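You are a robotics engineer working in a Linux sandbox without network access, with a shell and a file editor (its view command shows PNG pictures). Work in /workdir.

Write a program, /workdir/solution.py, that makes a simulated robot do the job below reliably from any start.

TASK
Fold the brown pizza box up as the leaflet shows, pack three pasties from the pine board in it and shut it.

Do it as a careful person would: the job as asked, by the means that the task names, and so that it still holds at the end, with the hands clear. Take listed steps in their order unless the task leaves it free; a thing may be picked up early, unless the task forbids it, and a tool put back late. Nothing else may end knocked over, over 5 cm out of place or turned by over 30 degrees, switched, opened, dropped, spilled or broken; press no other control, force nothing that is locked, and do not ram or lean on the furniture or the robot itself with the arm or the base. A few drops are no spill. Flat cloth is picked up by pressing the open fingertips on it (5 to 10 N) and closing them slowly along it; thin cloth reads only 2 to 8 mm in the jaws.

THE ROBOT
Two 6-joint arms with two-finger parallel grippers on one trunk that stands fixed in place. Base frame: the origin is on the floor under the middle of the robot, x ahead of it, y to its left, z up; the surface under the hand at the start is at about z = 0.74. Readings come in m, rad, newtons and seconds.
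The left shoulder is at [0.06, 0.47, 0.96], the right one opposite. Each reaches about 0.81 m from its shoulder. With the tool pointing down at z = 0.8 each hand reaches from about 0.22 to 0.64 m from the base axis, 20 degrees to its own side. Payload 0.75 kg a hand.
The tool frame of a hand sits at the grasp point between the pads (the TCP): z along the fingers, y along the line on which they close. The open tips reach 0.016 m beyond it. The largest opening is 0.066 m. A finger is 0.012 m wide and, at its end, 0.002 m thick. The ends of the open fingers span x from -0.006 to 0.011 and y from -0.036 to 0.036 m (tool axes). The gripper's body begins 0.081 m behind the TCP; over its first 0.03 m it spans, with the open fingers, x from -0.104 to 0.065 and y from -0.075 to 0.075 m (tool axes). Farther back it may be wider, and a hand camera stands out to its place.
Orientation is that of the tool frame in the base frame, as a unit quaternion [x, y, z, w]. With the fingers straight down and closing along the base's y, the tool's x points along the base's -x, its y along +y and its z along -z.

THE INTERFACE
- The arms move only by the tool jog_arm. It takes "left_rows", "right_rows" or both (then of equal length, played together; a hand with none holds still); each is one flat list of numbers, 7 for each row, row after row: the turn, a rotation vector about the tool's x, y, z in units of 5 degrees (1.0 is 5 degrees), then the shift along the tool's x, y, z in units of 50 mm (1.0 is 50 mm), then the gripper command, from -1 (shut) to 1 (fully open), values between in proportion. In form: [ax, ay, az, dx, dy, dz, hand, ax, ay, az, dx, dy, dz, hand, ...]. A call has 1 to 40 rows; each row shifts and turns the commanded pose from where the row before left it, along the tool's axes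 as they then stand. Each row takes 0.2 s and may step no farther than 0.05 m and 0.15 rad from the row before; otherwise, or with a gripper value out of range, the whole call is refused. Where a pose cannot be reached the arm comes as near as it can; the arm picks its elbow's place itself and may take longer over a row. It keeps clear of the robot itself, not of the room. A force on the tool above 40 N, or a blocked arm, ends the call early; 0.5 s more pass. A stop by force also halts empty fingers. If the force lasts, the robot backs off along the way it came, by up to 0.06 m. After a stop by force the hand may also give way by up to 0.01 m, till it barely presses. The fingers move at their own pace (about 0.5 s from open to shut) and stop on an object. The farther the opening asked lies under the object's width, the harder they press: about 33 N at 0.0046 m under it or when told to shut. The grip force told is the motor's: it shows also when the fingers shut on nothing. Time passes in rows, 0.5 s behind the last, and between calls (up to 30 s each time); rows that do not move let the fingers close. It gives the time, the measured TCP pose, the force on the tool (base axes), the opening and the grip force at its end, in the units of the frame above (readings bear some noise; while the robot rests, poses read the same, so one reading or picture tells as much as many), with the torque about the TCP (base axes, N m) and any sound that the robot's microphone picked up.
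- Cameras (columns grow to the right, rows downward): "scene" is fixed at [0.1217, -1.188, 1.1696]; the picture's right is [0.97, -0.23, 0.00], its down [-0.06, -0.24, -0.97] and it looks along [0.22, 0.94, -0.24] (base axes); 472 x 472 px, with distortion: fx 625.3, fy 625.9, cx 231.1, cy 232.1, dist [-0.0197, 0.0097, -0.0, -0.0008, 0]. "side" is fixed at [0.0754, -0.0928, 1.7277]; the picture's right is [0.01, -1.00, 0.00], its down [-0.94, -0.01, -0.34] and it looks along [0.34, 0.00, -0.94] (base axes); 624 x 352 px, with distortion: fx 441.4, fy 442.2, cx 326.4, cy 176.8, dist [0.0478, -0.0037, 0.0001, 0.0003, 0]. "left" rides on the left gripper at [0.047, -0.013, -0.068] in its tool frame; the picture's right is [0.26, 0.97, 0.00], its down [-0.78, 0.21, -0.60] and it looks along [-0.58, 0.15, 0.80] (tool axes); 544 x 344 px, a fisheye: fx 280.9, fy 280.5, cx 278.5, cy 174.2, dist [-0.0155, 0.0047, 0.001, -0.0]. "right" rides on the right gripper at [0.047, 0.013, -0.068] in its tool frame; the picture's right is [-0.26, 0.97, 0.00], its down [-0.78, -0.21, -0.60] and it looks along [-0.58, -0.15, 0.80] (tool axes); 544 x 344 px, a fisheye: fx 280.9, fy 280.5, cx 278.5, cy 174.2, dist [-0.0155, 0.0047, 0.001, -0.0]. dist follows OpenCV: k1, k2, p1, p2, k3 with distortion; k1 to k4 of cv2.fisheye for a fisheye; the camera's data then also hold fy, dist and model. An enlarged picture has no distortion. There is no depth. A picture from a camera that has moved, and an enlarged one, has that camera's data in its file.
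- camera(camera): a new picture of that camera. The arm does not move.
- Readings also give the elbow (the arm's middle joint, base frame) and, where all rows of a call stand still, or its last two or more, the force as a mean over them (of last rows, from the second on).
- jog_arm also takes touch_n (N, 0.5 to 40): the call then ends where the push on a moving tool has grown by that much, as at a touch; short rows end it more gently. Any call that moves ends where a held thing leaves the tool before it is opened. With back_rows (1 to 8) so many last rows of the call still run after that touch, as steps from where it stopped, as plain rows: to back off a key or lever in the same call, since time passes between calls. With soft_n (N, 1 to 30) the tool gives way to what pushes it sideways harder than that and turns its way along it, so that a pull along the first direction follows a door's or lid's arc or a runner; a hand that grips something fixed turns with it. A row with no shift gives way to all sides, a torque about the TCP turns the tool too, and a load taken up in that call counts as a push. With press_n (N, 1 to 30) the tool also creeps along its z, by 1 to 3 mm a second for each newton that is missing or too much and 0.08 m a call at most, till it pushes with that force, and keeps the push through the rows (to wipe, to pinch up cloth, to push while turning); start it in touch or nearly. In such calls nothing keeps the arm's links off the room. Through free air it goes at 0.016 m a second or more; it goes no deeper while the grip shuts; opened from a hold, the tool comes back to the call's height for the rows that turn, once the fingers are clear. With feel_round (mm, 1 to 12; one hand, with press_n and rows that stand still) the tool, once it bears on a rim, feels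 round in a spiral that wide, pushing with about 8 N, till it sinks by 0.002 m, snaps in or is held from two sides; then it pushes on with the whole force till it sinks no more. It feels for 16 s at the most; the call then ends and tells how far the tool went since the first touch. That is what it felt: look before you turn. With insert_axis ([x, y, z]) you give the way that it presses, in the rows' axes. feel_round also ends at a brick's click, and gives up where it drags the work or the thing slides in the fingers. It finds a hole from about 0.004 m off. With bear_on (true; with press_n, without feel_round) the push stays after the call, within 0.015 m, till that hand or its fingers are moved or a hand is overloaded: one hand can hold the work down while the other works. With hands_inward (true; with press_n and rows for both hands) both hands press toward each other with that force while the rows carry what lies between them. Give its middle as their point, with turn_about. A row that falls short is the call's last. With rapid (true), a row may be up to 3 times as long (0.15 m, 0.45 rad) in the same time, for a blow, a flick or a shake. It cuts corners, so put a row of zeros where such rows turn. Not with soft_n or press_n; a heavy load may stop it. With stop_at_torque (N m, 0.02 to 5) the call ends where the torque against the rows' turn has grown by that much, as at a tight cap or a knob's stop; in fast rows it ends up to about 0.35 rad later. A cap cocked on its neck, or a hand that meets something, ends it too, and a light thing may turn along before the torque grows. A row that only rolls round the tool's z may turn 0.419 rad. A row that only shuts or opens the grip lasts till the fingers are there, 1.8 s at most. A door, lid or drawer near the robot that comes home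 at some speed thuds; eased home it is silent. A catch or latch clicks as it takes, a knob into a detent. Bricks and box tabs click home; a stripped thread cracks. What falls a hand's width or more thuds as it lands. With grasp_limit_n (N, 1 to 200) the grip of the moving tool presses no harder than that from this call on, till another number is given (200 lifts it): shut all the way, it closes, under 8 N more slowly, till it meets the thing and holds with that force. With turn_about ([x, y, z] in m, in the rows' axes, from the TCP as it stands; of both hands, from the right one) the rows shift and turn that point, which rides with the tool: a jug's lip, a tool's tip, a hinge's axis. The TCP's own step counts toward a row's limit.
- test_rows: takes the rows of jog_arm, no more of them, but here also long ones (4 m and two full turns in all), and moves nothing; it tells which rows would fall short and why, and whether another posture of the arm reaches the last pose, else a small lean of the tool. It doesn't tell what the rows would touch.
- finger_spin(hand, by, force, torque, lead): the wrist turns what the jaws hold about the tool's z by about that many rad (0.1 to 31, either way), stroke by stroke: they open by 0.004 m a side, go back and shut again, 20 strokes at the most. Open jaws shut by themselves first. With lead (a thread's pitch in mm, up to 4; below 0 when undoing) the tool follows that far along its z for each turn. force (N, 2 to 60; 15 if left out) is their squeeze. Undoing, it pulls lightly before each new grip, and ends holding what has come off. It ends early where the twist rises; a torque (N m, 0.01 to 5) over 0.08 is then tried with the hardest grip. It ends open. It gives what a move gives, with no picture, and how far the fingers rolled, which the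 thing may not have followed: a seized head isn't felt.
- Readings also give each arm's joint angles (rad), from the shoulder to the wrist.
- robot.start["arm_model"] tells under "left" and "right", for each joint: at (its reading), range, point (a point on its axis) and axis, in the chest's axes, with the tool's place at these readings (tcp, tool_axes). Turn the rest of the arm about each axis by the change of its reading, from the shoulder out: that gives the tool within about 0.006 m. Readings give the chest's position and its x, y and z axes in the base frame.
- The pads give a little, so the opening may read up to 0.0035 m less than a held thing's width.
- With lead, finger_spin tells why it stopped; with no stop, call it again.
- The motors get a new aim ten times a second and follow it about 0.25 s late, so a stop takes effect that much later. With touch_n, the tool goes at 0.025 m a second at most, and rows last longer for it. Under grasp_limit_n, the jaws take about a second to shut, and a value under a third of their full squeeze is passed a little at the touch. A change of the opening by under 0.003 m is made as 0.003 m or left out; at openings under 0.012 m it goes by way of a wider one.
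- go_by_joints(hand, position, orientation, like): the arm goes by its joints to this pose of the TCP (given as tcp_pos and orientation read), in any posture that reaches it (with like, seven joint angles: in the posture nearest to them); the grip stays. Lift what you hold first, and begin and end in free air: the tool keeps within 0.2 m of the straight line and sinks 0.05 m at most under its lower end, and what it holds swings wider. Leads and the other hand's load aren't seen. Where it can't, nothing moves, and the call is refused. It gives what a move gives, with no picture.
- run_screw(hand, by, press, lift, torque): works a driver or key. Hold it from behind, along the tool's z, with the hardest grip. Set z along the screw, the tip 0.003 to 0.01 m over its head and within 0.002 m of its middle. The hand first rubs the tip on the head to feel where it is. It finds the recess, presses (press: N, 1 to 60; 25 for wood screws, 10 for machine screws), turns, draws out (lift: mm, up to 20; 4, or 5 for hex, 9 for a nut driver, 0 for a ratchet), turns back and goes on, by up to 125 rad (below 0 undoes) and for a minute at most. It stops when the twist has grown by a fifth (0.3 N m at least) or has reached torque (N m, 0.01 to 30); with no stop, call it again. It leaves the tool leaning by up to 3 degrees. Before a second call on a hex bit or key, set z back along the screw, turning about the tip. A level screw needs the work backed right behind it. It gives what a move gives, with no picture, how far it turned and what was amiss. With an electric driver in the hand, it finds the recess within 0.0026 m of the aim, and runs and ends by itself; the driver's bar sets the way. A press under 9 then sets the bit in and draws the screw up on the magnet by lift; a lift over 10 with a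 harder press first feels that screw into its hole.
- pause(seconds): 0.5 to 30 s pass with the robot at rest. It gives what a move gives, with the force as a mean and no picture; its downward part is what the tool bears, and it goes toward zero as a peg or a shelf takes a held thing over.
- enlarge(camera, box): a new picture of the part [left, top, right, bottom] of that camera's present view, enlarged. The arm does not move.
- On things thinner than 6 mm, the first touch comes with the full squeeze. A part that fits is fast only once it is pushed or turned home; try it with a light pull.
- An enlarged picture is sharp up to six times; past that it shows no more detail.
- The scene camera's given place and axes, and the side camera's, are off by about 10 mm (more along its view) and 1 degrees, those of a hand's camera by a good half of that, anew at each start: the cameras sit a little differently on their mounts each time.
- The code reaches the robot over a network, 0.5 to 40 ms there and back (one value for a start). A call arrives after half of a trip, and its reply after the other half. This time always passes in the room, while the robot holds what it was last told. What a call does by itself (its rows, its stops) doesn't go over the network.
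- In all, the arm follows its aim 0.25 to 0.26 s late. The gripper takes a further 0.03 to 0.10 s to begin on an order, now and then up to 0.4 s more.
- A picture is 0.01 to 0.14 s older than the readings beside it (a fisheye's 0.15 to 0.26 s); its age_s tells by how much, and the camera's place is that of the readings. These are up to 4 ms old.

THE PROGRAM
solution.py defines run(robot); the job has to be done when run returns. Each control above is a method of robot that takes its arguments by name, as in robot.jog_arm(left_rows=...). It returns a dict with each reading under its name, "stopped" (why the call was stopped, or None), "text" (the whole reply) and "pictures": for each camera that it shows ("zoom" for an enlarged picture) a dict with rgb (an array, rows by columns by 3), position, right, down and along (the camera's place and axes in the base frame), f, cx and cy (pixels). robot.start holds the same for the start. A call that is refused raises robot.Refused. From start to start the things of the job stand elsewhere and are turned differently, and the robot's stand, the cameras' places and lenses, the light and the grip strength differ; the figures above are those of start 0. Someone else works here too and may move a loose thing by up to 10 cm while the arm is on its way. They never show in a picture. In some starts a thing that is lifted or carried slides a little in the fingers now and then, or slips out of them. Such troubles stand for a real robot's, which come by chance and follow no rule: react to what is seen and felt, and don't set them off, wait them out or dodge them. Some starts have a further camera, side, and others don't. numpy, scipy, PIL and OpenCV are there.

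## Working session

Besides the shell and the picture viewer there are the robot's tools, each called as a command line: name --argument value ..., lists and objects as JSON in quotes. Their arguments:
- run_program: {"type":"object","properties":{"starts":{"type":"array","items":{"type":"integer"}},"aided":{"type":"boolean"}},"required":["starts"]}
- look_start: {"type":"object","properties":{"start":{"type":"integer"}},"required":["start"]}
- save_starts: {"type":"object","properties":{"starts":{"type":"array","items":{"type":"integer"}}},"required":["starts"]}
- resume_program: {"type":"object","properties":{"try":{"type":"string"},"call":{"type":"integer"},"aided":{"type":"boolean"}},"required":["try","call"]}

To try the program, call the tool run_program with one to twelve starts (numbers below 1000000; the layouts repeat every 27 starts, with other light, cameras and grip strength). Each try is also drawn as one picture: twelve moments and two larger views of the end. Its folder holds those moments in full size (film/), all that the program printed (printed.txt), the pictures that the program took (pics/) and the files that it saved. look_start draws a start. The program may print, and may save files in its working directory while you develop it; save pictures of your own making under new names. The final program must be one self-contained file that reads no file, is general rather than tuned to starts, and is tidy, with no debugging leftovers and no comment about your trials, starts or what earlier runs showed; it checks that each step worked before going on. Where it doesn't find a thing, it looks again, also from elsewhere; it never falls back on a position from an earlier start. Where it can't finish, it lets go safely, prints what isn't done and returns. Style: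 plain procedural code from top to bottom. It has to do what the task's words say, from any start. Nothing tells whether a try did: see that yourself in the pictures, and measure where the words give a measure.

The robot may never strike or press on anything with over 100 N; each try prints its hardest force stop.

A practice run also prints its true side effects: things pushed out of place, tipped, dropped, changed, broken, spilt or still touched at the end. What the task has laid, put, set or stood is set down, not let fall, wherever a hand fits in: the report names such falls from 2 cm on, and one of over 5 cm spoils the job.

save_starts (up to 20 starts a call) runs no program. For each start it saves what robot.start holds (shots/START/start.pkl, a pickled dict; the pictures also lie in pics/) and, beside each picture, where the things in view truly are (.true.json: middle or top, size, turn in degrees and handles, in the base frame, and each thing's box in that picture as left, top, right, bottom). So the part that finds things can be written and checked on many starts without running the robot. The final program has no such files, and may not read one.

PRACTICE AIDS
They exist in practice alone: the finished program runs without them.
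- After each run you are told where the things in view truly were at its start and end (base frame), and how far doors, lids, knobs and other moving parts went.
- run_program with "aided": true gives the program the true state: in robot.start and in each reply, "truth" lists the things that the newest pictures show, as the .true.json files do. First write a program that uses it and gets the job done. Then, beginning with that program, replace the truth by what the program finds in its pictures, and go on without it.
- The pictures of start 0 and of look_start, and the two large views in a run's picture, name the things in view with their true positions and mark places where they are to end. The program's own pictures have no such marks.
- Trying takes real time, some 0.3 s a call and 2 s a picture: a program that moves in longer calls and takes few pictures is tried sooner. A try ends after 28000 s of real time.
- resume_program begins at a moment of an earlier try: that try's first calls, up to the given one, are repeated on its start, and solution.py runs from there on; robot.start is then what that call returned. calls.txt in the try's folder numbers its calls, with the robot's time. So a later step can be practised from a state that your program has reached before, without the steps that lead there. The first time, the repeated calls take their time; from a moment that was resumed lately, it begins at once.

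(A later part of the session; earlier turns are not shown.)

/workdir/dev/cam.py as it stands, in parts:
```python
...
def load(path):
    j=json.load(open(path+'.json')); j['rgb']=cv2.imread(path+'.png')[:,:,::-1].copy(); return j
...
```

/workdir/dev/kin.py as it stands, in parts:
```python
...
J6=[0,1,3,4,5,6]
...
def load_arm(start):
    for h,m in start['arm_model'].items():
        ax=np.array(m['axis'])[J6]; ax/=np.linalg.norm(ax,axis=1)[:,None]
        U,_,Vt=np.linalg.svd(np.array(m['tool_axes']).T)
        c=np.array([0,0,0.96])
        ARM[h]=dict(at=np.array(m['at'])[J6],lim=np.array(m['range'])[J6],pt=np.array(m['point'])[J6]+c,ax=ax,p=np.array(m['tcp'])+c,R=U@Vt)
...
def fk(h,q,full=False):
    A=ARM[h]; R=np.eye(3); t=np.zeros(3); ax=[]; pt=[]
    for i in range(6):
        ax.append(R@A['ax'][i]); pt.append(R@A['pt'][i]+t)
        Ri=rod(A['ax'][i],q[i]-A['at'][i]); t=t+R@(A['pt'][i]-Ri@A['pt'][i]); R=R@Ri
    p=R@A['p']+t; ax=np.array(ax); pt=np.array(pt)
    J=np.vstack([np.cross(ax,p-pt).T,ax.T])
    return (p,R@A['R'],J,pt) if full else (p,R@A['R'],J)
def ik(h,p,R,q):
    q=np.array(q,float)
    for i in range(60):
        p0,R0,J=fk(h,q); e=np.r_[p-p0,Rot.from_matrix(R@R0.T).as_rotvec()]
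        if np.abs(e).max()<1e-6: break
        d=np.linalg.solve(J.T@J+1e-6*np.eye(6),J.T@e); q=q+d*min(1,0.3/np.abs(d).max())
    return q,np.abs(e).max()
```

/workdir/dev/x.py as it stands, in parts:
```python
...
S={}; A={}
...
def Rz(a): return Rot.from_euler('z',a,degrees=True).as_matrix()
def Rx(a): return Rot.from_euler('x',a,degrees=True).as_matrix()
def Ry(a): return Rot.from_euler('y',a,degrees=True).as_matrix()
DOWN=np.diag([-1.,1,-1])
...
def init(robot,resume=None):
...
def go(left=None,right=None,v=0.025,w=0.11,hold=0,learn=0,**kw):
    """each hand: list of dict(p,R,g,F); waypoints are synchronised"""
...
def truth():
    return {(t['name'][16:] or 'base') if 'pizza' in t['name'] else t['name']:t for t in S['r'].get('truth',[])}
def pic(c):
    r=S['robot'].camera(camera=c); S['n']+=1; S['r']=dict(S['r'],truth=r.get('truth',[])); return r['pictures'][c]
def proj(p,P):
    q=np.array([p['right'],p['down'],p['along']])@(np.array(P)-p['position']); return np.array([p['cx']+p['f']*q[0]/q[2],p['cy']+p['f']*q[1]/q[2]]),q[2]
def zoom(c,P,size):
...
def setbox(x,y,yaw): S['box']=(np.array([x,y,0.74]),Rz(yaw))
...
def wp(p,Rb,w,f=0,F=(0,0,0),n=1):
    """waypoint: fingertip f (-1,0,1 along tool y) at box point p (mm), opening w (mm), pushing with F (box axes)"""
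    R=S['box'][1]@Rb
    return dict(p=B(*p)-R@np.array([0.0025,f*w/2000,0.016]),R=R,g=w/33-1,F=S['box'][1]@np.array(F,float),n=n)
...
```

View /workdir/t.png

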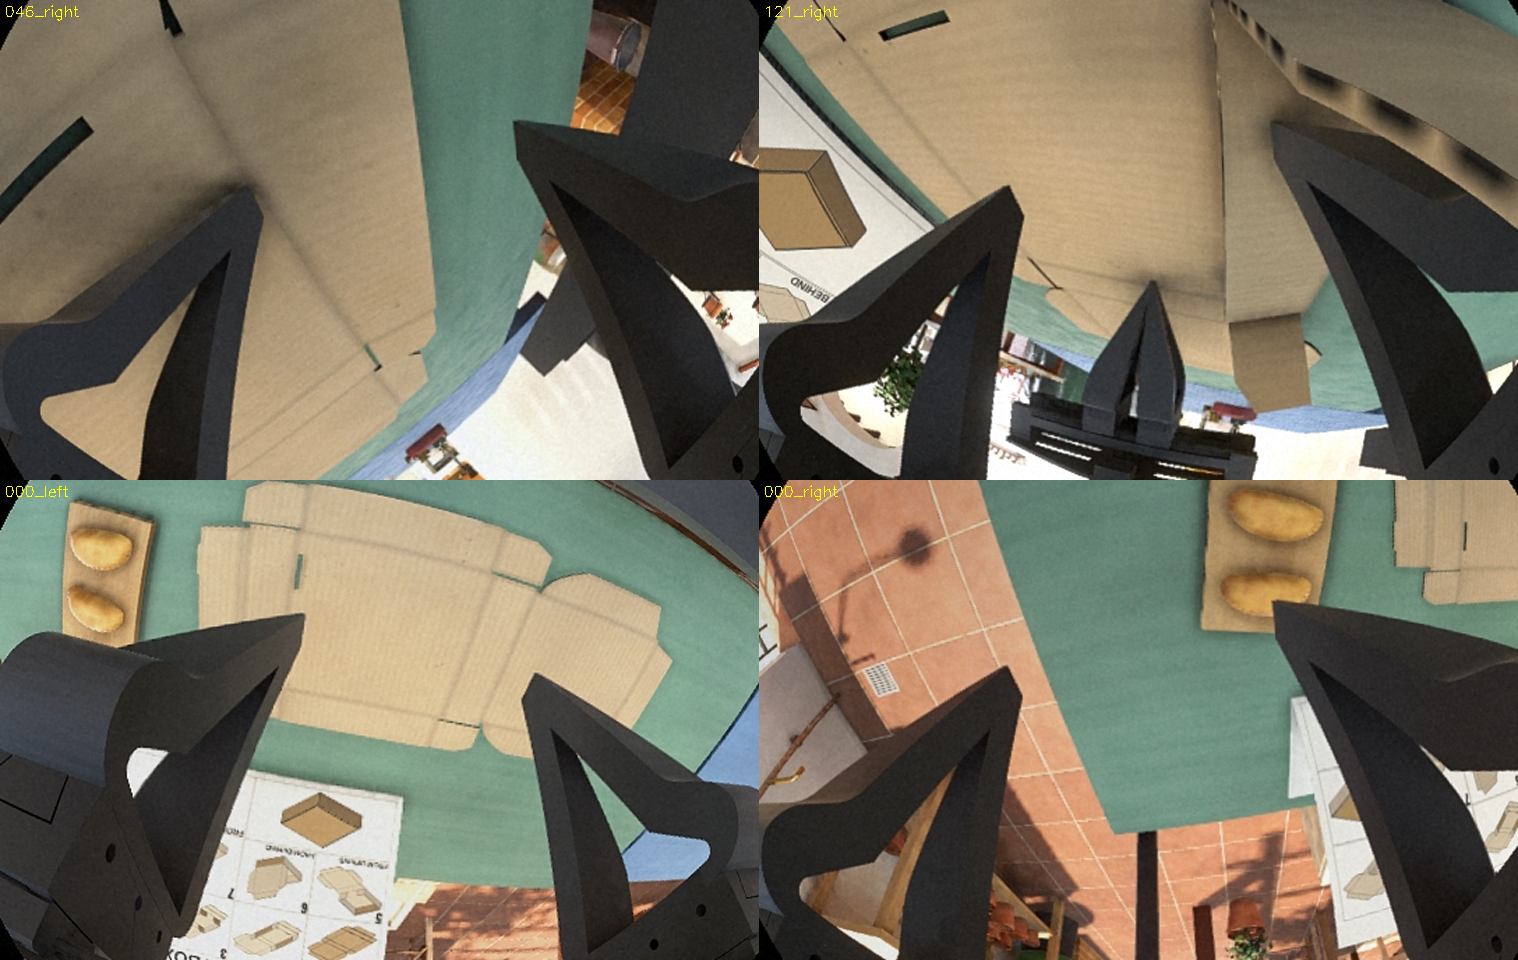

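```bash
cd /workdir; cat > solution.py <<'E'
exec(open('/workdir/dev/x.py').read())
def run(robot):
    init(robot); c=truth()['base']['centre']; setbox(c[0],c[1],0)
    rng=np.random.default_rng(1); D=[]
    for h in ('right','left'):
        s=1 if h=='left' else -1
        if h=='right': go(left=[wp((-60,330,230),Rx(-10)@DOWN,66)])
        else: go(right=[wp((-60,-330,230),Rx(10)@DOWN,66)])
        k=0
        while k<18:
            roll=rng.choice([0,90,90,90]) if k>3 else 0
            R=Ry(rng.uniform(-30,30))@Rx(-s*rng.uniform(5,40))@Rz(-s*roll+rng.uniform(-25,25))@DOWN
            p=(rng.uniform(-90,110),s*rng.uniform(20,150)+30,rng.uniform(60,140))
            try: go(**{h:[wp(p,R,66)]},hold=2,v=0.035,w=0.14)
            except ValueError: continue
            k+=1; P=pic(h); D.append(dict(h=h,pic=P,r={a:b for a,b in S['r'].items() if a not in('pictures',)},A=copy.deepcopy(A[h])))
    pickle.dump(dict(D=D,start={a:b for a,b in robot.start.items()}),open('cal.pkl','wb'))
E
```

```text
(no output)
```

run_program --starts '[8,12]' --aided true

```text
start 8: the program ran to its end; ended at 88 s after 74 calls; force stops 0; side effects: none; picture: runs/025_start8/film.png
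truly, at the start (base frame, m): brown pizza box middle [0.404, 0.031, 0.741], turned 1.0 degrees; pasty middle [0.43, -0.31, 0.764], turned -107.0 degrees; brown pizza box inside top [0.404, 0.033, 0.743], turned 1.0 degrees; pasty middle [0.508, -0.326, 0.764], turned -99.0 degrees; pasty middle [0.352, -0.294, 0.764], turned -96.0 degrees; brown pizza box left side middle [0.289, 0.029, 0.741], turned to 0.0 degrees (shut 90.0, open 0.0); brown pizza box left front ear middle [0.291, -0.093, 0.741], turned to -0.0 degrees (shut 90.0, open 0.0); brown pizza box left back ear middle [0.287, 0.149, 0.741], turned to 0.0 degrees (shut 90.0, open 0.0); pine board middle [0.43, -0.31, 0.746], turned -102.0 degrees; brown pizza box front wall middle [0.406, -0.09, 0.741], turned to -0.0 degrees (shut 90.0, open 0.0); brown pizza box back wall middle [0.402, 0.152, 0.741], turned to -0.0 degrees (shut 90.0, open 0.0); brown pizza box wall top middle [0.407, -0.117, 0.741], turned to -0.0 degrees (shut 90.0, open 0.0); brown pizza box inner wall middle [0.407, -0.144, 0.741], turned to 0.0 degrees (shut 90.0, open 0.0); brown pizza box right side middle [0.52, 0.033, 0.741], turned to 0.0 degrees (shut 90.0, open 0.0); brown pizza box left lid wing middle [0.294, 0.269, 0.741], turned to 0.0 degrees (shut 90.0, open 0.0); brown pizza box right front ear middle [0.522, -0.089, 0.741], turned to -0.0 degrees (shut 90.0, open 0.0)
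truly, at the end (base frame, m): brown pizza box middle [0.404, 0.031, 0.741], turned 1.0 degrees; pasty middle [0.43, -0.31, 0.764], turned -107.0 degrees; brown pizza box inside top [0.404, 0.033, 0.743], turned 1.0 degrees; pasty middle [0.508, -0.326, 0.764], turned -99.0 degrees; pasty middle [0.352, -0.294, 0.764], turned -96.0 degrees; brown pizza box right back ear middle [0.518, 0.153, 0.741], turned to 0.0 degrees (shut 90.0, open 0.0); brown pizza box right lid wing middle [0.506, 0.272, 0.741], turned to 0.0 degrees (shut 90.0, open 0.0); brown pizza box back wall middle [0.402, 0.152, 0.741], turned to -0.0 degrees (shut 90.0, open 0.0); brown pizza box lid middle [0.4, 0.267, 0.741], turned to 0.0 degrees (shut 90.0, open 0.0); brown pizza box right side middle [0.52, 0.033, 0.741], turned to 0.0 degrees (shut 90.0, open 0.0); brown pizza box lid flap middle [0.398, 0.378, 0.741], turned to 0.0 degrees (shut 90.0, open 0.0); brown pizza box left back ear middle [0.287, 0.149, 0.741], turned to 0.0 degrees (shut 90.0, open 0.0); pine board middle [0.43, -0.31, 0.746], turned -102.0 degrees; brown pizza box left lid wing middle [0.294, 0.269, 0.741], turned to 0.0 degrees (shut 90.0, open 0.0); brown pizza box left side middle [0.289, 0.029, 0.741], turned to 0.0 degrees (shut 90.0, open 0.0); brown pizza box inner wall middle [0.407, -0.144, 0.741], turned to 0.0 degrees (shut 90.0, open 0.0)
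truly, parts that move: brown pizza box left side turns from 90 (shut) to 0 (open) degrees: 0 at the start, 0 to 0 on the way, 0 at the end; brown pizza box left front ear turns from 90 (shut) to 0 (open) degrees: -0 at the start, -0 to -0 on the way, -0 at the end; brown pizza box left back ear turns from 90 (shut) to 0 (open) degrees: 0 at the start, 0 to 0 on the way, 0 at the end; brown pizza box front wall turns from 90 (shut) to 0 (open) degrees: -0 at the start, -0 to -0 on the way, -0 at the end; brown pizza box back wall turns from 90 (shut) to 0 (open) degrees: -0 at the start, -0 to -0 on the way, -0 at the end; brown pizza box wall top turns from 90 (shut) to 0 (open) degrees: -0 at the start, -0 to -0 on the way, -0 at the end; brown pizza box inner wall turns from 90 (shut) to 0 (open) degrees: 0 at the start, 0 to 0 on the way, 0 at the end; brown pizza box right side turns from 90 (shut) to 0 (open) degrees: 0 at the start, 0 to 0 on the way, 0 at the end

start 12: the program ran to its end; ended at 86 s after 74 calls; force stops 0; side effects: none; picture: runs/025_start12/film.png
truly, at the start (base frame, m): brown pizza box middle [0.407, 0.0, 0.741], turned 10.0 degrees; pasty middle [0.424, -0.296, 0.764], turned -95.0 degrees; brown pizza box inside top [0.407, 0.002, 0.743], turned 10.0 degrees; pasty middle [0.344, -0.297, 0.764], turned -84.0 degrees; pasty middle [0.504, -0.296, 0.764], turned -87.0 degrees; brown pizza box left side middle [0.293, -0.019, 0.741], turned to 0.0 degrees (shut 90.0, open 0.0); brown pizza box left back ear middle [0.273, 0.099, 0.741], turned to 0.0 degrees (shut 90.0, open 0.0); brown pizza box left front ear middle [0.314, -0.14, 0.741], turned to -0.0 degrees (shut 90.0, open 0.0); brown pizza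 box back wall middle [0.387, 0.119, 0.741], turned to -0.0 degrees (shut 90.0, open 0.0); pine board middle [0.424, -0.296, 0.746], turned -90.0 degrees; brown pizza box front wall middle [0.428, -0.119, 0.741], turned to -0.0 degrees (shut 90.0, open 0.0); brown pizza box wall top middle [0.432, -0.146, 0.741], turned to -0.0 degrees (shut 90.0, open 0.0); brown pizza box left lid wing middle [0.262, 0.218, 0.741], turned to 0.0 degrees (shut 90.0, open 0.0); brown pizza box inner wall middle [0.437, -0.172, 0.741], turned to 0.0 degrees (shut 90.0, open 0.0); brown pizza box right side middle [0.521, 0.02, 0.741], turned to 0.0 degrees (shut 90.0, open 0.0); brown pizza box lid middle [0.367, 0.233, 0.741], turned to 0.0 degrees (shut 90.0, open 0.0)
truly, at the end (base frame, m): brown pizza box middle [0.407, 0.0, 0.741], turned 10.0 degrees; pasty middle [0.424, -0.296, 0.764], turned -95.0 degrees; brown pizza box inside top [0.407, 0.002, 0.743], turned 10.0 degrees; pasty middle [0.344, -0.297, 0.764], turned -84.0 degrees; pasty middle [0.504, -0.296, 0.764], turned -87.0 degrees; brown pizza box right back ear middle [0.5, 0.139, 0.741], turned to 0.0 degrees (shut 90.0, open 0.0); brown pizza box right lid wing middle [0.471, 0.254, 0.741], turned to 0.0 degrees (shut 90.0, open 0.0); brown pizza box back wall middle [0.387, 0.119, 0.741], turned to -0.0 degrees (shut 90.0, open 0.0); brown pizza box right side middle [0.521, 0.02, 0.741], turned to 0.0 degrees (shut 90.0, open 0.0); brown pizza box lid middle [0.367, 0.233, 0.741], turned to 0.0 degrees (shut 90.0, open 0.0); pine board middle [0.424, -0.296, 0.746], turned -90.0 degrees; brown pizza box left back ear middle [0.273, 0.099, 0.741], turned to 0.0 degrees (shut 90.0, open 0.0); brown pizza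 box lid flap middle [0.348, 0.343, 0.741], turned to 0.0 degrees (shut 90.0, open 0.0); brown pizza box left lid wing middle [0.262, 0.218, 0.741], turned to 0.0 degrees (shut 90.0, open 0.0); brown pizza box right front ear middle [0.542, -0.101, 0.741], turned to -0.0 degrees (shut 90.0, open 0.0); brown pizza box inner wall middle [0.437, -0.172, 0.741], turned to 0.0 degrees (shut 90.0, open 0.0)
truly, parts that move: brown pizza box left side turns from 90 (shut) to 0 (open) degrees: 0 at the start, 0 to 0 on the way, 0 at the end; brown pizza box left back ear turns from 90 (shut) to 0 (open) degrees: 0 at the start, 0 to 0 on the way, 0 at the end; brown pizza box left front ear turns from 90 (shut) to 0 (open) degrees: -0 at the start, -0 to -0 on the way, -0 at the end; brown pizza box back wall turns from 90 (shut) to 0 (open) degrees: -0 at the start, -0 to -0 on the way, -0 at the end; brown pizza box front wall turns from 90 (shut) to 0 (open) degrees: -0 at the start, -0 to -0 on the way, -0 at the end; brown pizza box wall top turns from 90 (shut) to 0 (open) degrees: -0 at the start, -0 to -0 on the way, -0 at the end; brown pizza box left lid wing turns from 90 (shut) to 0 (open) degrees: 0 at the start, 0 to 0 on the way, 0 at the end; brown pizza box inner wall turns from 90 (shut) to 0 (open) degrees: 0 at the start, 0 to 0 on the way, 0 at the end
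```

```bash
cd /workdir; cat > dev/vis.py <<'E'
import numpy as np, cv2
from scipy.spatial.transform import Rotation as Rot
from scipy import ndimage
TABLE=0.74
def mirror(pts): return [(-u,v) for u,v in pts]
def both(pts): return pts+mirror(pts)[::-1]
def blank():
    P={'base':(None,None,None,both([(91.5,-96.5),(91.5,96.5)]))}
    P['front']=('base',(0,-96.5),(-1,0),both([(92,-144.5),(92,-96.5)]))
    P['top']=('front',(0,-144.5),(-1,0),both([(87.5,-151.4),(87.5,-144.5)]))
    P['inner']=('top',(0,-151.4),(-1,0),both([(33,-196.5),(35,-199.5),(66,-199.5),(68,-196.5),(85.5,-196.5),(87.5,-151.4)]))
    P['back']=('base',(0,96.5),(1,0),both([(90,96.5),(90,144.8)]))
    P['lid']=('back',(0,144.8),(1,0),both([(87,144.8),(87,328)]))
    P['flap']=('lid',(0,328),(1,0),both([(81,328),(71,368)]))
    for s,n in ((-1,'near'),(1,'far')):
        m=(lambda p:p) if s>0 else mirror
        P[n]=('base',(s*91.5,0),(0,-s),m([(91.5,-93.2),(139.5,-93.2),(139.5,93.2),(91.5,93.2)]))
        P[n+' front ear']=(n,(0,-93.2),(-1,0),m([(94.5,-93.2),(94.5,-153.5),(128,-153.5),(138,-133.5),(138,-93.2)]))
        P[n+' back ear']=(n,(0,93.2),(1,0),m([(94.5,93.2),(94.5,149),(128,149),(138,129),(138,93.2)]))
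        P[n+' wing']=('lid',(s*87,0),(0,-s),m([(87,148),(103,152),(116,162),(124,175),(127.5,190),(127.5,305),(87,320)]))
    return P
PANELS=blank()
def turn(axis,deg): return Rot.from_rotvec(np.radians(deg)*np.asarray(axis,float)).as_matrix()
def frames(ang):
    F={}
    for n,(par,pt,ax,_) in PANELS.items():
        if par is None: F[n]=(np.eye(3),np.zeros(3)); continue
        R=turn((*ax,0),ang.get(n,0)); c=np.array([*pt,1.5]); Rp,tp=F[par]
        F[n]=(Rp@R,Rp@(c-R@c)+tp)
    return F
def samples(step=5.):
    pts=[];tan=[];ids=[]
    for i,(n,(_,_,_,o)) in enumerate(PANELS.items()):
        o=np.array(o,float)
        for a,b in zip(o,np.roll(o,-1,0)):
            L=np.linalg.norm(b-a); k=max(1,int(round(L/step)))
            for t in (np.arange(k)+.5)/k: pts.append(a+t*(b-a)); tan.append((b-a)/L); ids.append(i)
    return np.array(pts),np.array(tan),np.array(ids)
PTS,TAN,IDS=samples()
def place(box,pts,ids):
    """flat-blank points (mm) -> base frame (m)"""
    F=list(frames(box).values()); R=np.array([f[0] for f in F])[ids]; t=np.array([f[1] for f in F])[ids]
    return (np.einsum('nij,nj->ni',R,pts)+t)@turn((0,0,1),box['yaw']).T/1000+[box['x'],box['y'],TABLE]
def project(p,Rc,pc,P):
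    q=(P-pc)@Rc; d=p.get('dist'); f=p['f']; fy=p.get('fy',f)
    if p.get('model')=='fisheye':
        r=np.hypot(q[:,0],q[:,1]); th=np.arctan2(r,q[:,2]); t2=np.minimum(th,1.5)**2
        s=th*(1+t2*(d[0]+t2*(d[1]+t2*(d[2]+t2*d[3]))))/np.maximum(r,1e-9); x,y=q[:,0]*s,q[:,1]*s
    else:
        z=np.maximum(q[:,2],1e-3); x,y=q[:,0]/z,q[:,1]/z
        if d is not None:
            r2=np.minimum(x*x+y*y,1.); k=1+r2*(d[0]+r2*(d[1]+r2*d[4]))
            x,y=x*k+2*d[2]*x*y+d[3]*(r2+2*x*x),y*k+d[2]*(r2+2*y*y)+2*d[3]*x*y
    return np.stack([p['cx']+f*x,p['cy']+fy*y],-1)
def campose(p):
    U,_,Vt=np.linalg.svd(np.array([p['right'],p['down'],p['along']],float).T); return U@Vt,np.array(p['position'],float)
def colours(p):
    im=cv2.GaussianBlur(p['rgb'].astype(np.float32),(0,0),0.7); R,G,B=im[...,0]+4,im[...,1]+4,im[...,2]+4
    c=np.log(R/G); d=np.log(G/B)
    green=np.clip((-c-0.08)/0.1,0,1)*np.clip((d+0.12)/0.08,0,1)*np.clip((G-22)/12,0,1)
    card=np.clip((c-0.03)/0.06,0,1)*np.clip((d-0.06)/0.08,0,1)*np.clip((R-40)/20,0,1)
    return card,green,R-0.93*G
def render(p,Rc,pc,box):
    h,w=p['rgb'].shape[:2]; m=np.zeros((h,w),np.uint8)
    for z in (0,3):
        q=project(p,Rc,pc,place(box,np.c_[OUT,np.full(len(OUT),z)],OID))
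        for i in range(len(PANELS)): cv2.fillPoly(m,[np.round(np.clip(q[OID==i],-4000,4000)*8).astype(np.int32)],1,shift=3)
    return cv2.morphologyEx(m,cv2.MORPH_CLOSE,np.ones((3,3),np.uint8))
def outline():
    pts=[];ids=[]
    for i,(n,(_,_,_,o)) in enumerate(PANELS.items()):
        o=np.array(o,float)
        for a,b in zip(o,np.roll(o,-1,0)):
            k=max(1,int(np.linalg.norm(b-a)/8))
            for t in np.arange(k)/k: pts.append(a+t*(b-a)); ids.append(i)
    return np.array(pts),np.array(ids)
OUT,OID=outline()
def at(im,q): return ndimage.map_coordinates(im,[q[...,1],q[...,0]],order=1,mode='constant',cval=0)
def silhouette(p,Rc,pc,box):
    m=render(p,Rc,pc,box).astype(np.float32); h,w=m.shape
    lo,hi=[np.c_[PTS,np.full(len(PTS),z)] for z in (0,3)]
    a,b=[project(p,Rc,pc,place(box,x,IDS)) for x in (lo,hi)]
    t=project(p,Rc,pc,place(box,hi+np.c_[TAN,np.zeros(len(TAN))],IDS))-b; L=np.linalg.norm(t,axis=1)
    n=np.c_[t[:,1],-t[:,0]]/np.maximum(L,1e-6)[:,None]; mid=(a+b)/2; half=np.abs(((a-b)*n).sum(1))[:,None]/2
    e1,e2=[np.maximum(at(m,mid+s*n*(half+2)),at(m,mid+s*n*(half+4))) for s in (1,-1)]
    n=n*np.where(e1<e2,1,-1)[:,None]; top=((b-a)*n).sum(1)>0
    q=np.where(top[:,None],b,a)
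    k=(np.minimum(e1,e2)<0.1)&(q[:,0]>5)&(q[:,0]<w-6)&(q[:,1]>5)&(q[:,1]<h-6)&(L>0.05)
    return np.where(top[:,None],hi,lo)[k],IDS[k],q[k],n[k],L[k]
def search(col,q,n,reach):
    s=np.arange(-reach-4,reach+4.1,1.0); Q=q[:,None]+s[None,:,None]*n[:,None]
    card,green,mix=[at(c,Q) for c in col]
    sc=np.minimum(np.maximum(card[:,:-8]+card[:,1:-7],card[:,1:-7]+card[:,2:-6]),green[:,6:-2]+green[:,7:-1])/2
    drop=mix[:,3:-5]-mix[:,5:-3]; full=np.maximum(mix[:,1:-7]-mix[:,7:-1],8)
    val=(sc>0.6)*np.clip(drop,0,None)*np.exp(-0.5*(s[4:-4]/reach)**2)
    j=np.argmax(val,1); i=np.arange(len(q)); jj=np.clip(j,1,val.shape[1]-2)
    l,c,r=drop[i,jj-1],drop[i,jj],drop[i,jj+1]
    off=s[4:-4][jj]+np.clip(0.5*(l-r)/np.minimum(l-2*c+r,-1e-3),-1,1)
    return off,val[i,j]>2.5
def fit_cam(p,box,reaches=(40,30,20,12,8,5,3,3),sig=(0.012,0.08)):
    R0,p0=campose(p); col=colours(p); x=np.zeros(6); sg=np.repeat(sig,3)
    def pose(x): return Rot.from_rotvec(x[3:]).as_matrix()@R0,p0+x[:3]
    for reach in reaches:
        pts,ids,q,n,L=silhouette(p,*pose(x),box); off,ok=search(col,q,n,reach)
        P=place(box,pts[ok],ids[ok]); tgt=q[ok]+off[ok,None]*n[ok]; n_=n[ok]
        def res(x): return ((project(p,*pose(x),P)-tgt)*n_).sum(1)
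        for _ in range(4):
            r=res(x); J=np.array([(res(x+1e-5*e)-r)/1e-5 for e in np.eye(6)]).T
            c=max(0.7,reach/5); w=1/(1+(r/c)**2)/c**2/4
            Hs=J.T@(J*w[:,None])+np.diag(1/sg**2); x=x-np.linalg.solve(Hs,J.T@(w*r)+x/sg**2)
    r=res(x)
    return pose(x),dict(n=len(q),ok=int(ok.sum()),inl=int((abs(r)<1.5).sum()),rms=np.sqrt(np.mean(np.minimum(r*r,4))),H=Hs,q=q,tgt=tgt,r=r,pts=pts[ok],ids=ids[ok],nrm=n_,L=L[ok])
def draw(p,info,k=1):
    im=cv2.resize(p['rgb'][:,:,::-1].copy(),None,fx=k,fy=k)
    for q in info['q']: cv2.circle(im,(int(k*(q[0]+.5)),int(k*(q[1]+.5))),1,(255,0,0),-1)
    for q,r in zip(info['tgt'],info['r']): cv2.circle(im,(int(k*(q[0]+.5)),int(k*(q[1]+.5))),1,(0,0,255) if abs(r)>1.5 else (0,255,255),-1)
    return im
E
cat > dev/cal1.py <<'E'
import sys,pickle,time; sys.path.insert(0,'dev')
from vis import *
np.set_printoptions(linewidth=200,suppress=True,precision=1)
TP=np.load('dev/true_poses.npy')
for s in (8,12):
    C=pickle.load(open(f'runs/025_start{s}/cal.pkl','rb')); box=dict(x=TP[s,0],y=TP[s,1],yaw=np.degrees(TP[s,2])); ims=[]
    for d in C['D']:
        t=time.time(); (R,p),i=fit_cam(d['pic'],box); R0,p0=campose(d['pic']); d['fit']=(R,p,i)
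        if s==8: print(d['h'][0],i['n'],i['ok'],i['inl'],round(i['rms'],2),(p-p0)*1e3,np.degrees(Rot.from_matrix(R@R0.T).as_rotvec()),np.sqrt(np.diag(np.linalg.inv(i['H'])))[:3]*1e3,round(time.time()-t,1))
        ims.append(draw(d['pic'],i))
    pickle.dump(C,open(f'dev/cal{s}.pkl','wb'))
    if s==8: cv2.imwrite('t.png',np.vstack([np.hstack(ims[i:i+3]) for i in (0,6,18,24)]))
E
python3 dev/cal1.py
```

```text
r 94 59 55 0.52 [4.5 5.  0.9] [-1.  -1.7  1.1] [8.4 9.1 4.5] 0.1
r 272 179 176 0.48 [-0.4  0.9 -5. ] [ 1.4 -3.2  2.5] [0.8 0.7 0.8] 0.1
r 148 110 110 0.19 [-1.5  2.5 -2.6] [-0.1 -4.   1.9] [1.7 5.6 3. ] 0.0
r 194 135 134 0.29 [-0.9  3.1 -0.6] [ 0.4 -2.6  3.2] [1.5 2.2 1.6] 0.0
r 253 214 195 0.65 [-0.2  5.2 -1.7] [ 1.7 -3.   2.4] [1.  0.6 0.7] 0.1
r 226 200 193 0.44 [-2.   4.6  2.1] [ 0.3 -2.7  3.1] [1.5 2.4 0.5] 0.0
r 215 162 156 0.45 [-3.6  5.7 -0.4] [ 1.3 -1.8  3.3] [1.8 2.4 2.4] 0.1
r 286 177 169 0.6 [-1.7  2.2 -4.4] [ 1.9 -2.6  2.7] [0.8 1.  0.4] 0.1
r 173 136 134 0.32 [-0.7  4.7 -0.6] [ 2.  -3.2  1.6] [1.8 1.8 0.6] 0.1
r 239 176 169 0.5 [-2.6  5.7 -2.4] [ 2.1 -2.6  2.3] [1.4 0.7 0.7] 0.1
r 220 170 165 0.4 [-3.2  6.   1.5] [ 0.7 -1.9  3.7] [1.6 2.1 0.5] 0.1
r 190 160 155 0.4 [-2.7  5.5  0.1] [ 2.1 -3.   1.7] [1.3 1.7 0.8] 0.0
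r 168 106 97 0.6 [-4.   4.7  4.5] [ 0.1 -3.5  2.3] [3.5 1.6 2.2] 0.0
r 210 163 161 0.32 [-1.6  6.6 -2. ] [ 2.2 -1.8  2.9] [1.3 2.1 1.1] 0.0
r 196 130 124 0.46 [-3.6  3.6  3.9] [ 0.2 -3.   2.9] [2.7 3.3 2.7] 0.0
r 190 164 154 0.54 [-1.   5.1  0.4] [ 1.4 -3.3  2. ] [1.8 1.3 0.8] 0.0
r 245 171 165 0.45 [-1.5  6.6 -0.1] [ 1.  -2.4  3.5] [1.4 1.2 1.3] 0.0
r 222 185 173 0.56 [-2.6  5.4  0.1] [ 1.3 -2.4  3.2] [1.5 1.9 0.5] 0.0
l 195 81 76 0.53 [-1.8 -5.3  7.7] [-0.1 -2.4 -0.7] [1.7 1.3 1. ] 0.0
l 162 118 112 0.58 [-8.2 -4.4  8.7] [-0.1 -2.6 -1.6] [1.6 1.5 1.2] 0.0
l 146 88 84 0.5 [-2.4 -2.3  6.5] [ 0.6 -2.9 -0.3] [6.  1.  1.8] 0.0
l 168 115 115 0.19 [-11.2  -1.7  10.1] [-1.3 -1.5 -2.9] [4.2 6.9 1.1] 0.0
l 189 128 119 0.56 [-8.4 -0.4  9.2] [ 1.7 -2.3 -0.7] [1.  1.8 1.4] 0.0
l 196 133 133 0.47 [-5.  -1.7 10.3] [ 0.4 -2.  -1. ] [0.9 2.5 0.9] 0.0
l 196 129 126 0.35 [-7.2 -0.9 10.1] [ 0.9 -2.4 -0.6] [2.5 0.9 1.3] 0.0
l 208 118 116 0.35 [-13.2  11.1   7.3] [ 2.1 -2.2 -0. ] [0.9 0.8 1.2] 0.0
l 168 123 123 0.18 [-10.1  -1.    9.5] [ 0.8 -2.5 -0.6] [1.7 2.1 0.5] 0.0
l 239 154 138 0.68 [-16.4   3.1   9.2] [ 2.8 -1.9 -0.4] [0.9 1.1 0.8] 0.0
l 175 105 105 0.19 [-14.    8.5   6.2] [ 2.2 -2.2 -0.1] [2.3 6.4 1.4] 0.0
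l 194 144 143 0.31 [-11.1   9.1   7.2] [ 1.4 -2.3 -0.5] [1.5 0.6 0.5] 0.1
l 232 169 156 0.59 [-14.2  -0.6   7.7] [-0.3 -1.7 -2.1] [1.1 0.5 0.9] 0.0
l 192 137 136 0.37 [-10.9   5.9  10.4] [ 1.4 -2.8 -0.2] [0.7 1.4 0.6] 0.0
l 190 123 117 0.47 [-6.1 -2.7 10.6] [ 1.4 -2.2 -0.5] [2.2 0.9 0.7] 0.0
l 170 127 127 0.21 [-10.    5.1   9.9] [ 1.  -2.7 -0.2] [1.5 3.5 1.2] 0.0
l 186 112 106 0.47 [-10.7  -1.4   9.7] [ 0.  -2.6 -1.1] [0.4 0.8 1.1] 0.0
l 206 111 108 0.39 [-9.1  0.6  8.6] [ 0.7 -2.1 -0.7] [2.3 0.8 2.3] 0.0
```

View /workdir/t.png

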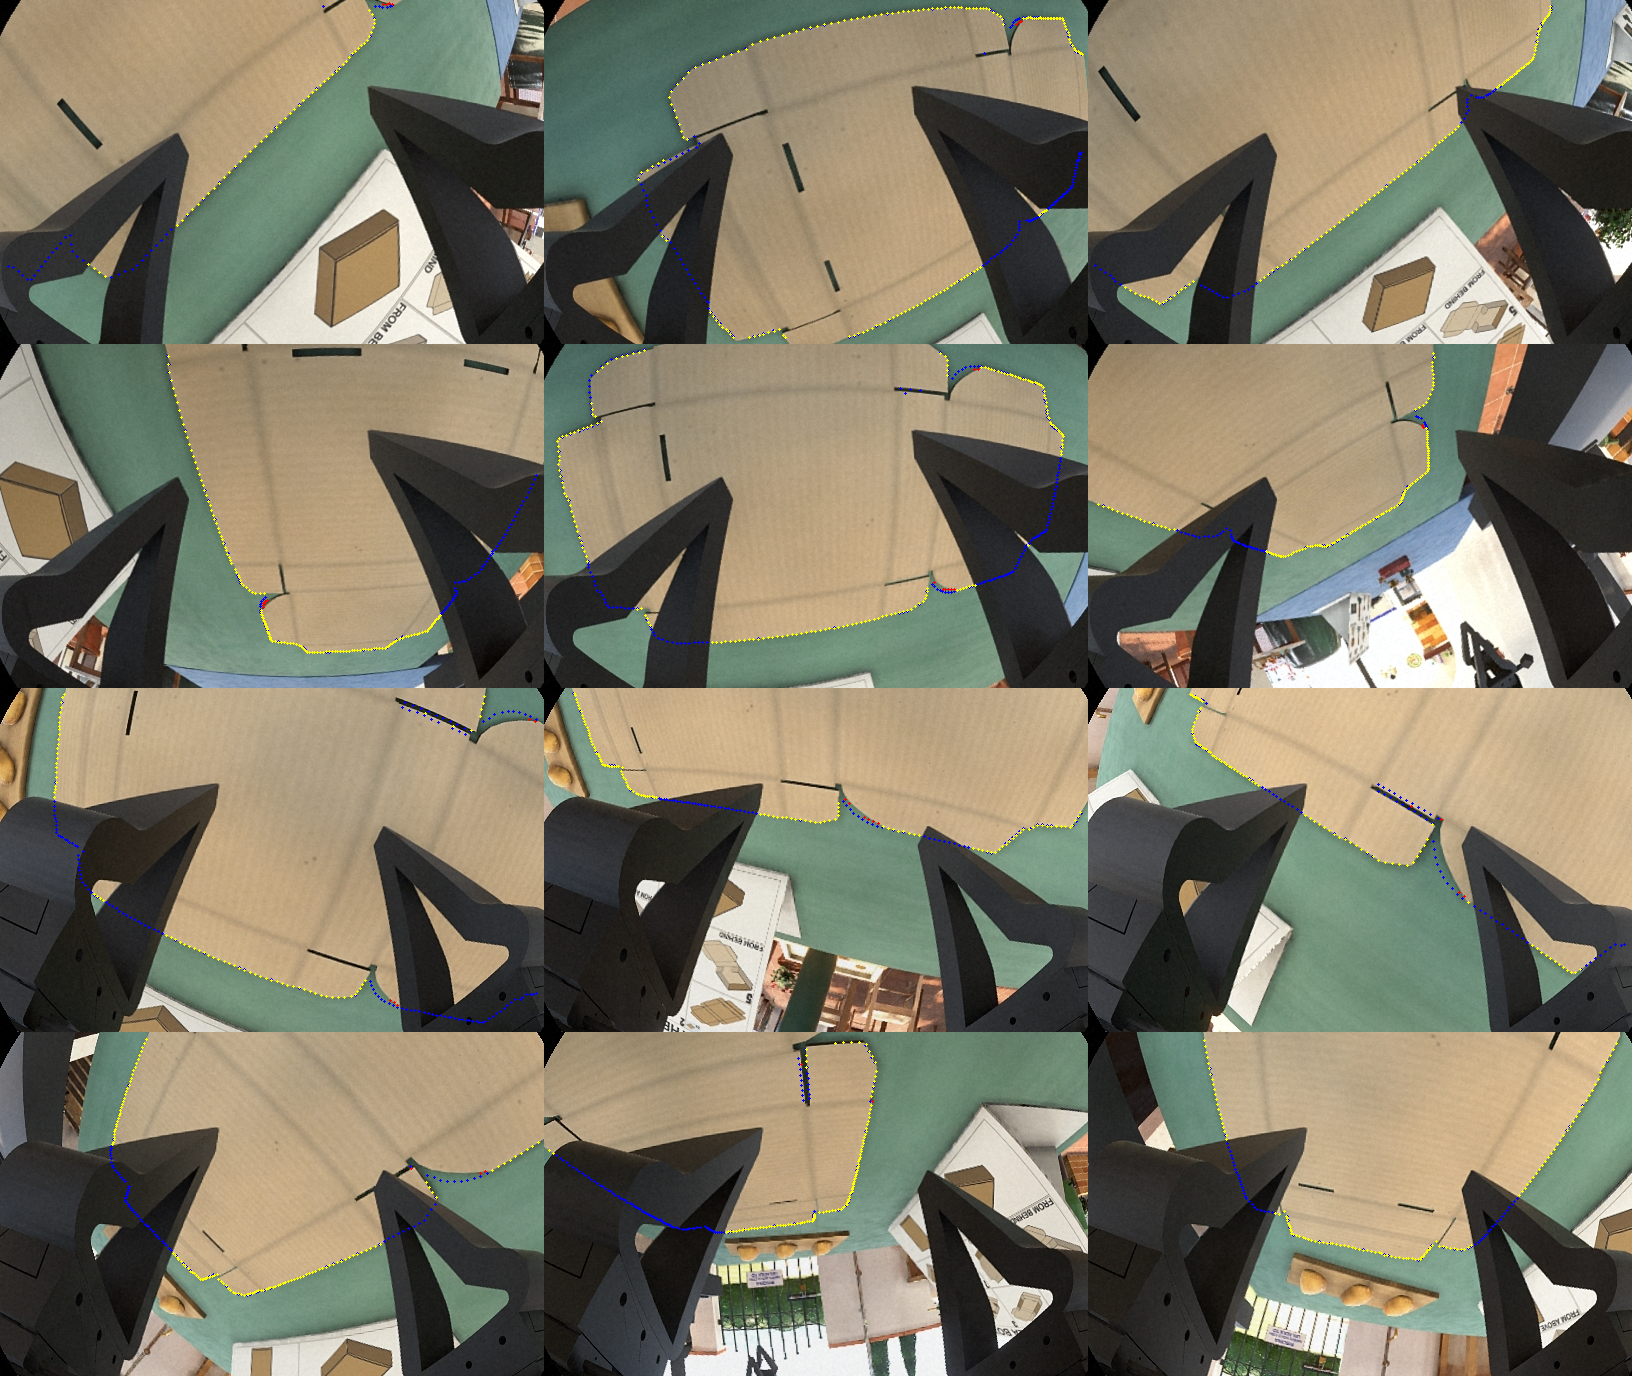

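```bash
cd /workdir; cat > dev/cal2.py <<'E'
import sys,pickle,time; sys.path.insert(0,'dev')
from vis import *
from kin import *
from scipy.optimize import least_squares
np.set_printoptions(linewidth=200,suppress=True,precision=1)
for s in (8,12):
    C=pickle.load(open(f'dev/cal{s}.pkl','rb')); load_arm(C['start'])
    for h in ('right','left'):
        D=[d for d in C['D'] if d['h']==h]
        for d in D:
            r=d['r']; p=np.array(r[h+'_tcp_pos']); R=Rot.from_quat(r[h+'_orientation']).as_matrix()
            d['q']=ik(h,p,R,np.array(r[h+'_joint angles'])[J6])[0]; Rc,pc=campose(d['pic'])
            d['M']=(R.T@Rc,R.T@(pc-p)); d['L']=np.linalg.cholesky(d['fit'][2]['H']).T; d['Rc']=Rc
            _,_,J,pt=fk(h,d['q'],True); ax=J[3:].T
            cm=[(pt[2],0.6),(pt[4],0.5),(p-0.1*R[:,2],0.9)]
            d['g']=np.array([sum(m*np.cross(c-pt[i],[0,0,-9.8])@ax[i] for k,(c,m) in enumerate(cm) if (k==2 or (k==1 and i<3) or i<2)) for i in range(6)])
        def model(x,d):
            q=d['q']+x[:6]+x[12:18]*d['g']+x[18:24]*d['A']['z']+x[30:36]*np.sign(d['g'])
            p,R,_=fk(h,q); p=p+x[24:27]
            return R@Rot.from_rotvec(x[9:12]).as_matrix()@d['M'][0], p+R@(d['M'][1]+x[6:9])
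        def err(x,d):
            R,p=model(x,d); return np.r_[p-d['fit'][1],Rot.from_matrix(R@d['fit'][0].T).as_rotvec()]
        for name,on in (('off+mount',range(12)),('+grav',range(18)),('+backlash',[*range(12),*range(18,24)]),('+gsign',[*range(12),*range(30,36)]),('+base',[*range(12),24,25,26]),('all',[*range(27),*range(30,36)])):
            on=list(on); sg=np.r_[[.05]*6,[.006]*3,[.012]*3,[.01]*6,[.01]*6,[.01]*6,[.01]*6]
            def f(y):
                x=np.zeros(36); x[on]=y
                return np.r_[np.concatenate([np.linalg.solve(np.linalg.cholesky(np.linalg.inv(d['L'].T@d['L'])+np.diag([.0005**2]*3+[.002**2]*3)),err(x,d)) for d in D]),y/sg[on]]
            o=least_squares(f,np.zeros(len(on)),x_scale=0.01); x=np.zeros(36); x[on]=o.x
            E=np.array([err(x,d) for d in D])
            print(s,h,name,'chi2 %.0f'%(2*o.cost),'rms',np.sqrt((E[:,:3]**2).mean(0))*1e3,np.degrees(np.sqrt((E[:,3:]**2).mean(0))).round(2).tolist())
            if name in('off+mount','all'): print('    dq',np.degrees(x[:6]),'mount',x[6:9]*1e3,np.degrees(x[9:12]),'g',x[12:18]*1e3,'z',x[18:24]*1e3,'b',x[24:27]*1e3,'gs',x[30:]*1e3)
E
python3 dev/cal2.py
```

```text
8 right off+mount chi2 91 rms [2.1 1.3 1.4] [0.24, 0.53, 0.19]
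    dq [ 0.5 -0.2  0.5 -0.3 -1.5 -2.8] mount [-3.   1.2  0.9] [ 0.2 -0.9 -0.2] g [0. 0. 0. 0. 0. 0.] z [0. 0. 0. 0. 0. 0.] b [0. 0. 0.] gs [0. 0. 0. 0. 0. 0.]
8 right +grav chi2 80 rms [2.1 1.3 1.5] [0.23, 0.54, 0.19]
8 right +backlash chi2 85 rms [2.1 1.4 1.4] [0.23, 0.53, 0.19]
8 right +gsign chi2 91 rms [2.1 1.3 1.4] [0.24, 0.53, 0.19]
8 right +base chi2 31 rms [1.6 1.7 1.4] [0.27, 0.53, 0.17]
8 right all chi2 28 rms [1.7 1.8 1.4] [0.27, 0.54, 0.17]
    dq [ 0.2  0.2 -0.7 -0.4 -1.2 -3. ] mount [-4.6  0.5  0.7] [ 0.1 -0.8 -0.2] g [ 0.  -0.2  1.5  1.2 -0.1 -0. ] z [ 0.4 -0.2 -0.2 -0.1 -0.3  0.2] b [-6.4 -1.1 -1.9] gs [ 0.   0.1 -0.5 -0.5 -0.2  0.3]
8 left off+mount chi2 204 rms [1.8 2.7 1.3] [0.25, 0.42, 0.18]
    dq [ 0.8 -0.6  1.2 -1.5 -2.5  0.1] mount [  0.2  -9.1 -11. ] [0.1 0.3 0.1] g [0. 0. 0. 0. 0. 0.] z [0. 0. 0. 0. 0. 0.] b [0. 0. 0.] gs [0. 0. 0. 0. 0. 0.]
8 left +grav chi2 182 rms [1.8 2.6 1.3] [0.23, 0.42, 0.17]
8 left +backlash chi2 190 rms [1.8 2.6 1.3] [0.24, 0.43, 0.16]
8 left +gsign chi2 201 rms [1.8 2.7 1.3] [0.24, 0.42, 0.16]
8 left +base chi2 125 rms [1.4 2.2 1.1] [0.22, 0.3, 0.21]
8 left all chi2 119 rms [1.3 2.1 1.1] [0.22, 0.29, 0.18]
    dq [ 0.2 -0.   0.2 -1.6 -2.3 -0.4] mount [ -0.7  -8.1 -11.9] [0.2 0.4 0.1] g [-0.  -0.2  1.1  0.7 -1.2 -0. ] z [-0.4 -0.2 -0.6 -0.1 -0.2 -0.9] b [-6.9 -2.  -0.2] gs [-0.  -0.   0.2 -1.3  0.4 -0.9]
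12 right off+mount chi2 116 rms [3.5 4.7 1.3] [0.44, 0.76, 0.42]
    dq [ 1.3 -0.4  1.  -2.2 -3.   1.4] mount [-3.4  5.2  2.3] [-0.1 -0.1  0. ] g [0. 0. 0. 0. 0. 0.] z [0. 0. 0. 0. 0. 0.] b [0. 0. 0.] gs [0. 0. 0. 0. 0. 0.]
12 right +grav chi2 106 rms [3.5 4.7 1.3] [0.43, 0.77, 0.42]
12 right +backlash chi2 103 rms [3.4 4.7 1.2] [0.44, 0.77, 0.41]
12 right +gsign chi2 115 rms [3.5 4.7 1.3] [0.43, 0.77, 0.43]
12 right +base chi2 72 rms [3.4 4.7 1.3] [0.42, 0.74, 0.44]
12 right all chi2 66 rms [3.3 4.7 1.3] [0.42, 0.73, 0.43]
    dq [ 0.8  0.1  0.1 -2.3 -2.7  1.1] mount [-4.6  4.3  2.1] [-0.2 -0.  -0. ] g [-0.   0.1  0.  -2.4  1.  -0. ] z [ 0.4 -0.5 -0.8 -0.7 -0.2 -1.2] b [-7.1  0.9 -0.3] gs [ 0.   0.1  0.1  0.6 -0.5 -0.5]
12 left off+mount chi2 347 rms [2.5 4.3 3.4] [0.49, 0.49, 0.35]
    dq [-0.4 -1.2  1.2  3.3 -2.7  0.6] mount [10.9 -0.1 -1. ] [ 0.1 -0.3 -0.1] g [0. 0. 0. 0. 0. 0.] z [0. 0. 0. 0. 0. 0.] b [0. 0. 0.] gs [0. 0. 0. 0. 0. 0.]
12 left +grav chi2 259 rms [2.2 4.  3.1] [0.46, 0.47, 0.34]
12 left +backlash chi2 294 rms [2.2 4.1 3.3] [0.49, 0.5, 0.35]
12 left +gsign chi2 337 rms [2.4 4.2 3.4] [0.51, 0.49, 0.35]
12 left +base chi2 179 rms [1.6 3.3 2.8] [0.38, 0.37, 0.31]
12 left all chi2 166 rms [1.6 3.3 2.9] [0.41, 0.35, 0.34]
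    dq [-0.9  0.2 -0.7  3.6 -2.4  0.2] mount [8.8 0.3 0.1] [ 0.1 -0.  -0. ] g [ 0.  -0.6  2.  10.3 -0.3 -0. ] z [ 0.1  0.9  1.1 -0.   0.1  0.5] b [-9.1  3.   3.1] gs [-0.   0.1 -0.5  0.4 -0.2  0.9]
```

```bash
cd /workdir; cat > dev/mosaic.py <<'E'
import sys,pickle,time; sys.path.insert(0,'dev')
from vis import *
TP=np.load('dev/true_poses.npy'); res=0.35
v=np.arange(-210,378,res); u=np.arange(-150,150,res); V,U=np.meshgrid(v,u)
acc=np.zeros(U.shape+(3,)); W=np.zeros(U.shape)
for s in (8,12):
    C=pickle.load(open(f'dev/cal{s}.pkl','rb')); box=dict(x=TP[s,0],y=TP[s,1],yaw=np.degrees(TP[s,2]))
    P=np.c_[U.ravel(),V.ravel(),np.full(U.size,3)]@turn((0,0,1),box['yaw']).T/1000+[box['x'],box['y'],TABLE]
    for d in C['D']:
        R,p,i=d['fit']
        if i['inl']<120: continue
        m=project(d['pic'],R,p,P).reshape(*U.shape,2).astype(np.float32); rgb=d['pic']['rgb']
        dark=(cv2.blur(rgb.max(2),(9,9))<85).astype(np.uint8); dark=cv2.dilate(cv2.morphologyEx(dark,cv2.MORPH_OPEN,np.ones((9,9))),np.ones((15,15)))
        ok=cv2.remap(1-dark,m[...,0],m[...,1],0)
        dv=P-p; dist=np.linalg.norm(dv,axis=1); w=ok*((-dv[:,2]/dist)**6/dist**5).reshape(U.shape)
        acc+=cv2.remap(rgb,m[...,0],m[...,1],1)*w[...,None]; W+=w
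im=(acc/np.maximum(W,1e-9)[...,None]).astype(np.uint8)[:,:,::-1].copy()
for n,(_,_,_,o) in PANELS.items():
    o=np.array(o); cv2.polylines(im,[np.round(np.c_[(o[:,1]+210)/res,(o[:,0]+150)/res]*8).astype(np.int32)],True,(255,0,0),1,shift=3)
for x in range(-200,371,20): cv2.putText(im,str(x),(int((x+210)/res)-12,12),0,0.35,(255,255,255)); cv2.line(im,(int((x+210)/res),14),(int((x+210)/res),22),(255,255,255))
cv2.imwrite('t.png',im)
E
python3 dev/mosaic.py
```

```text
(no output)
```

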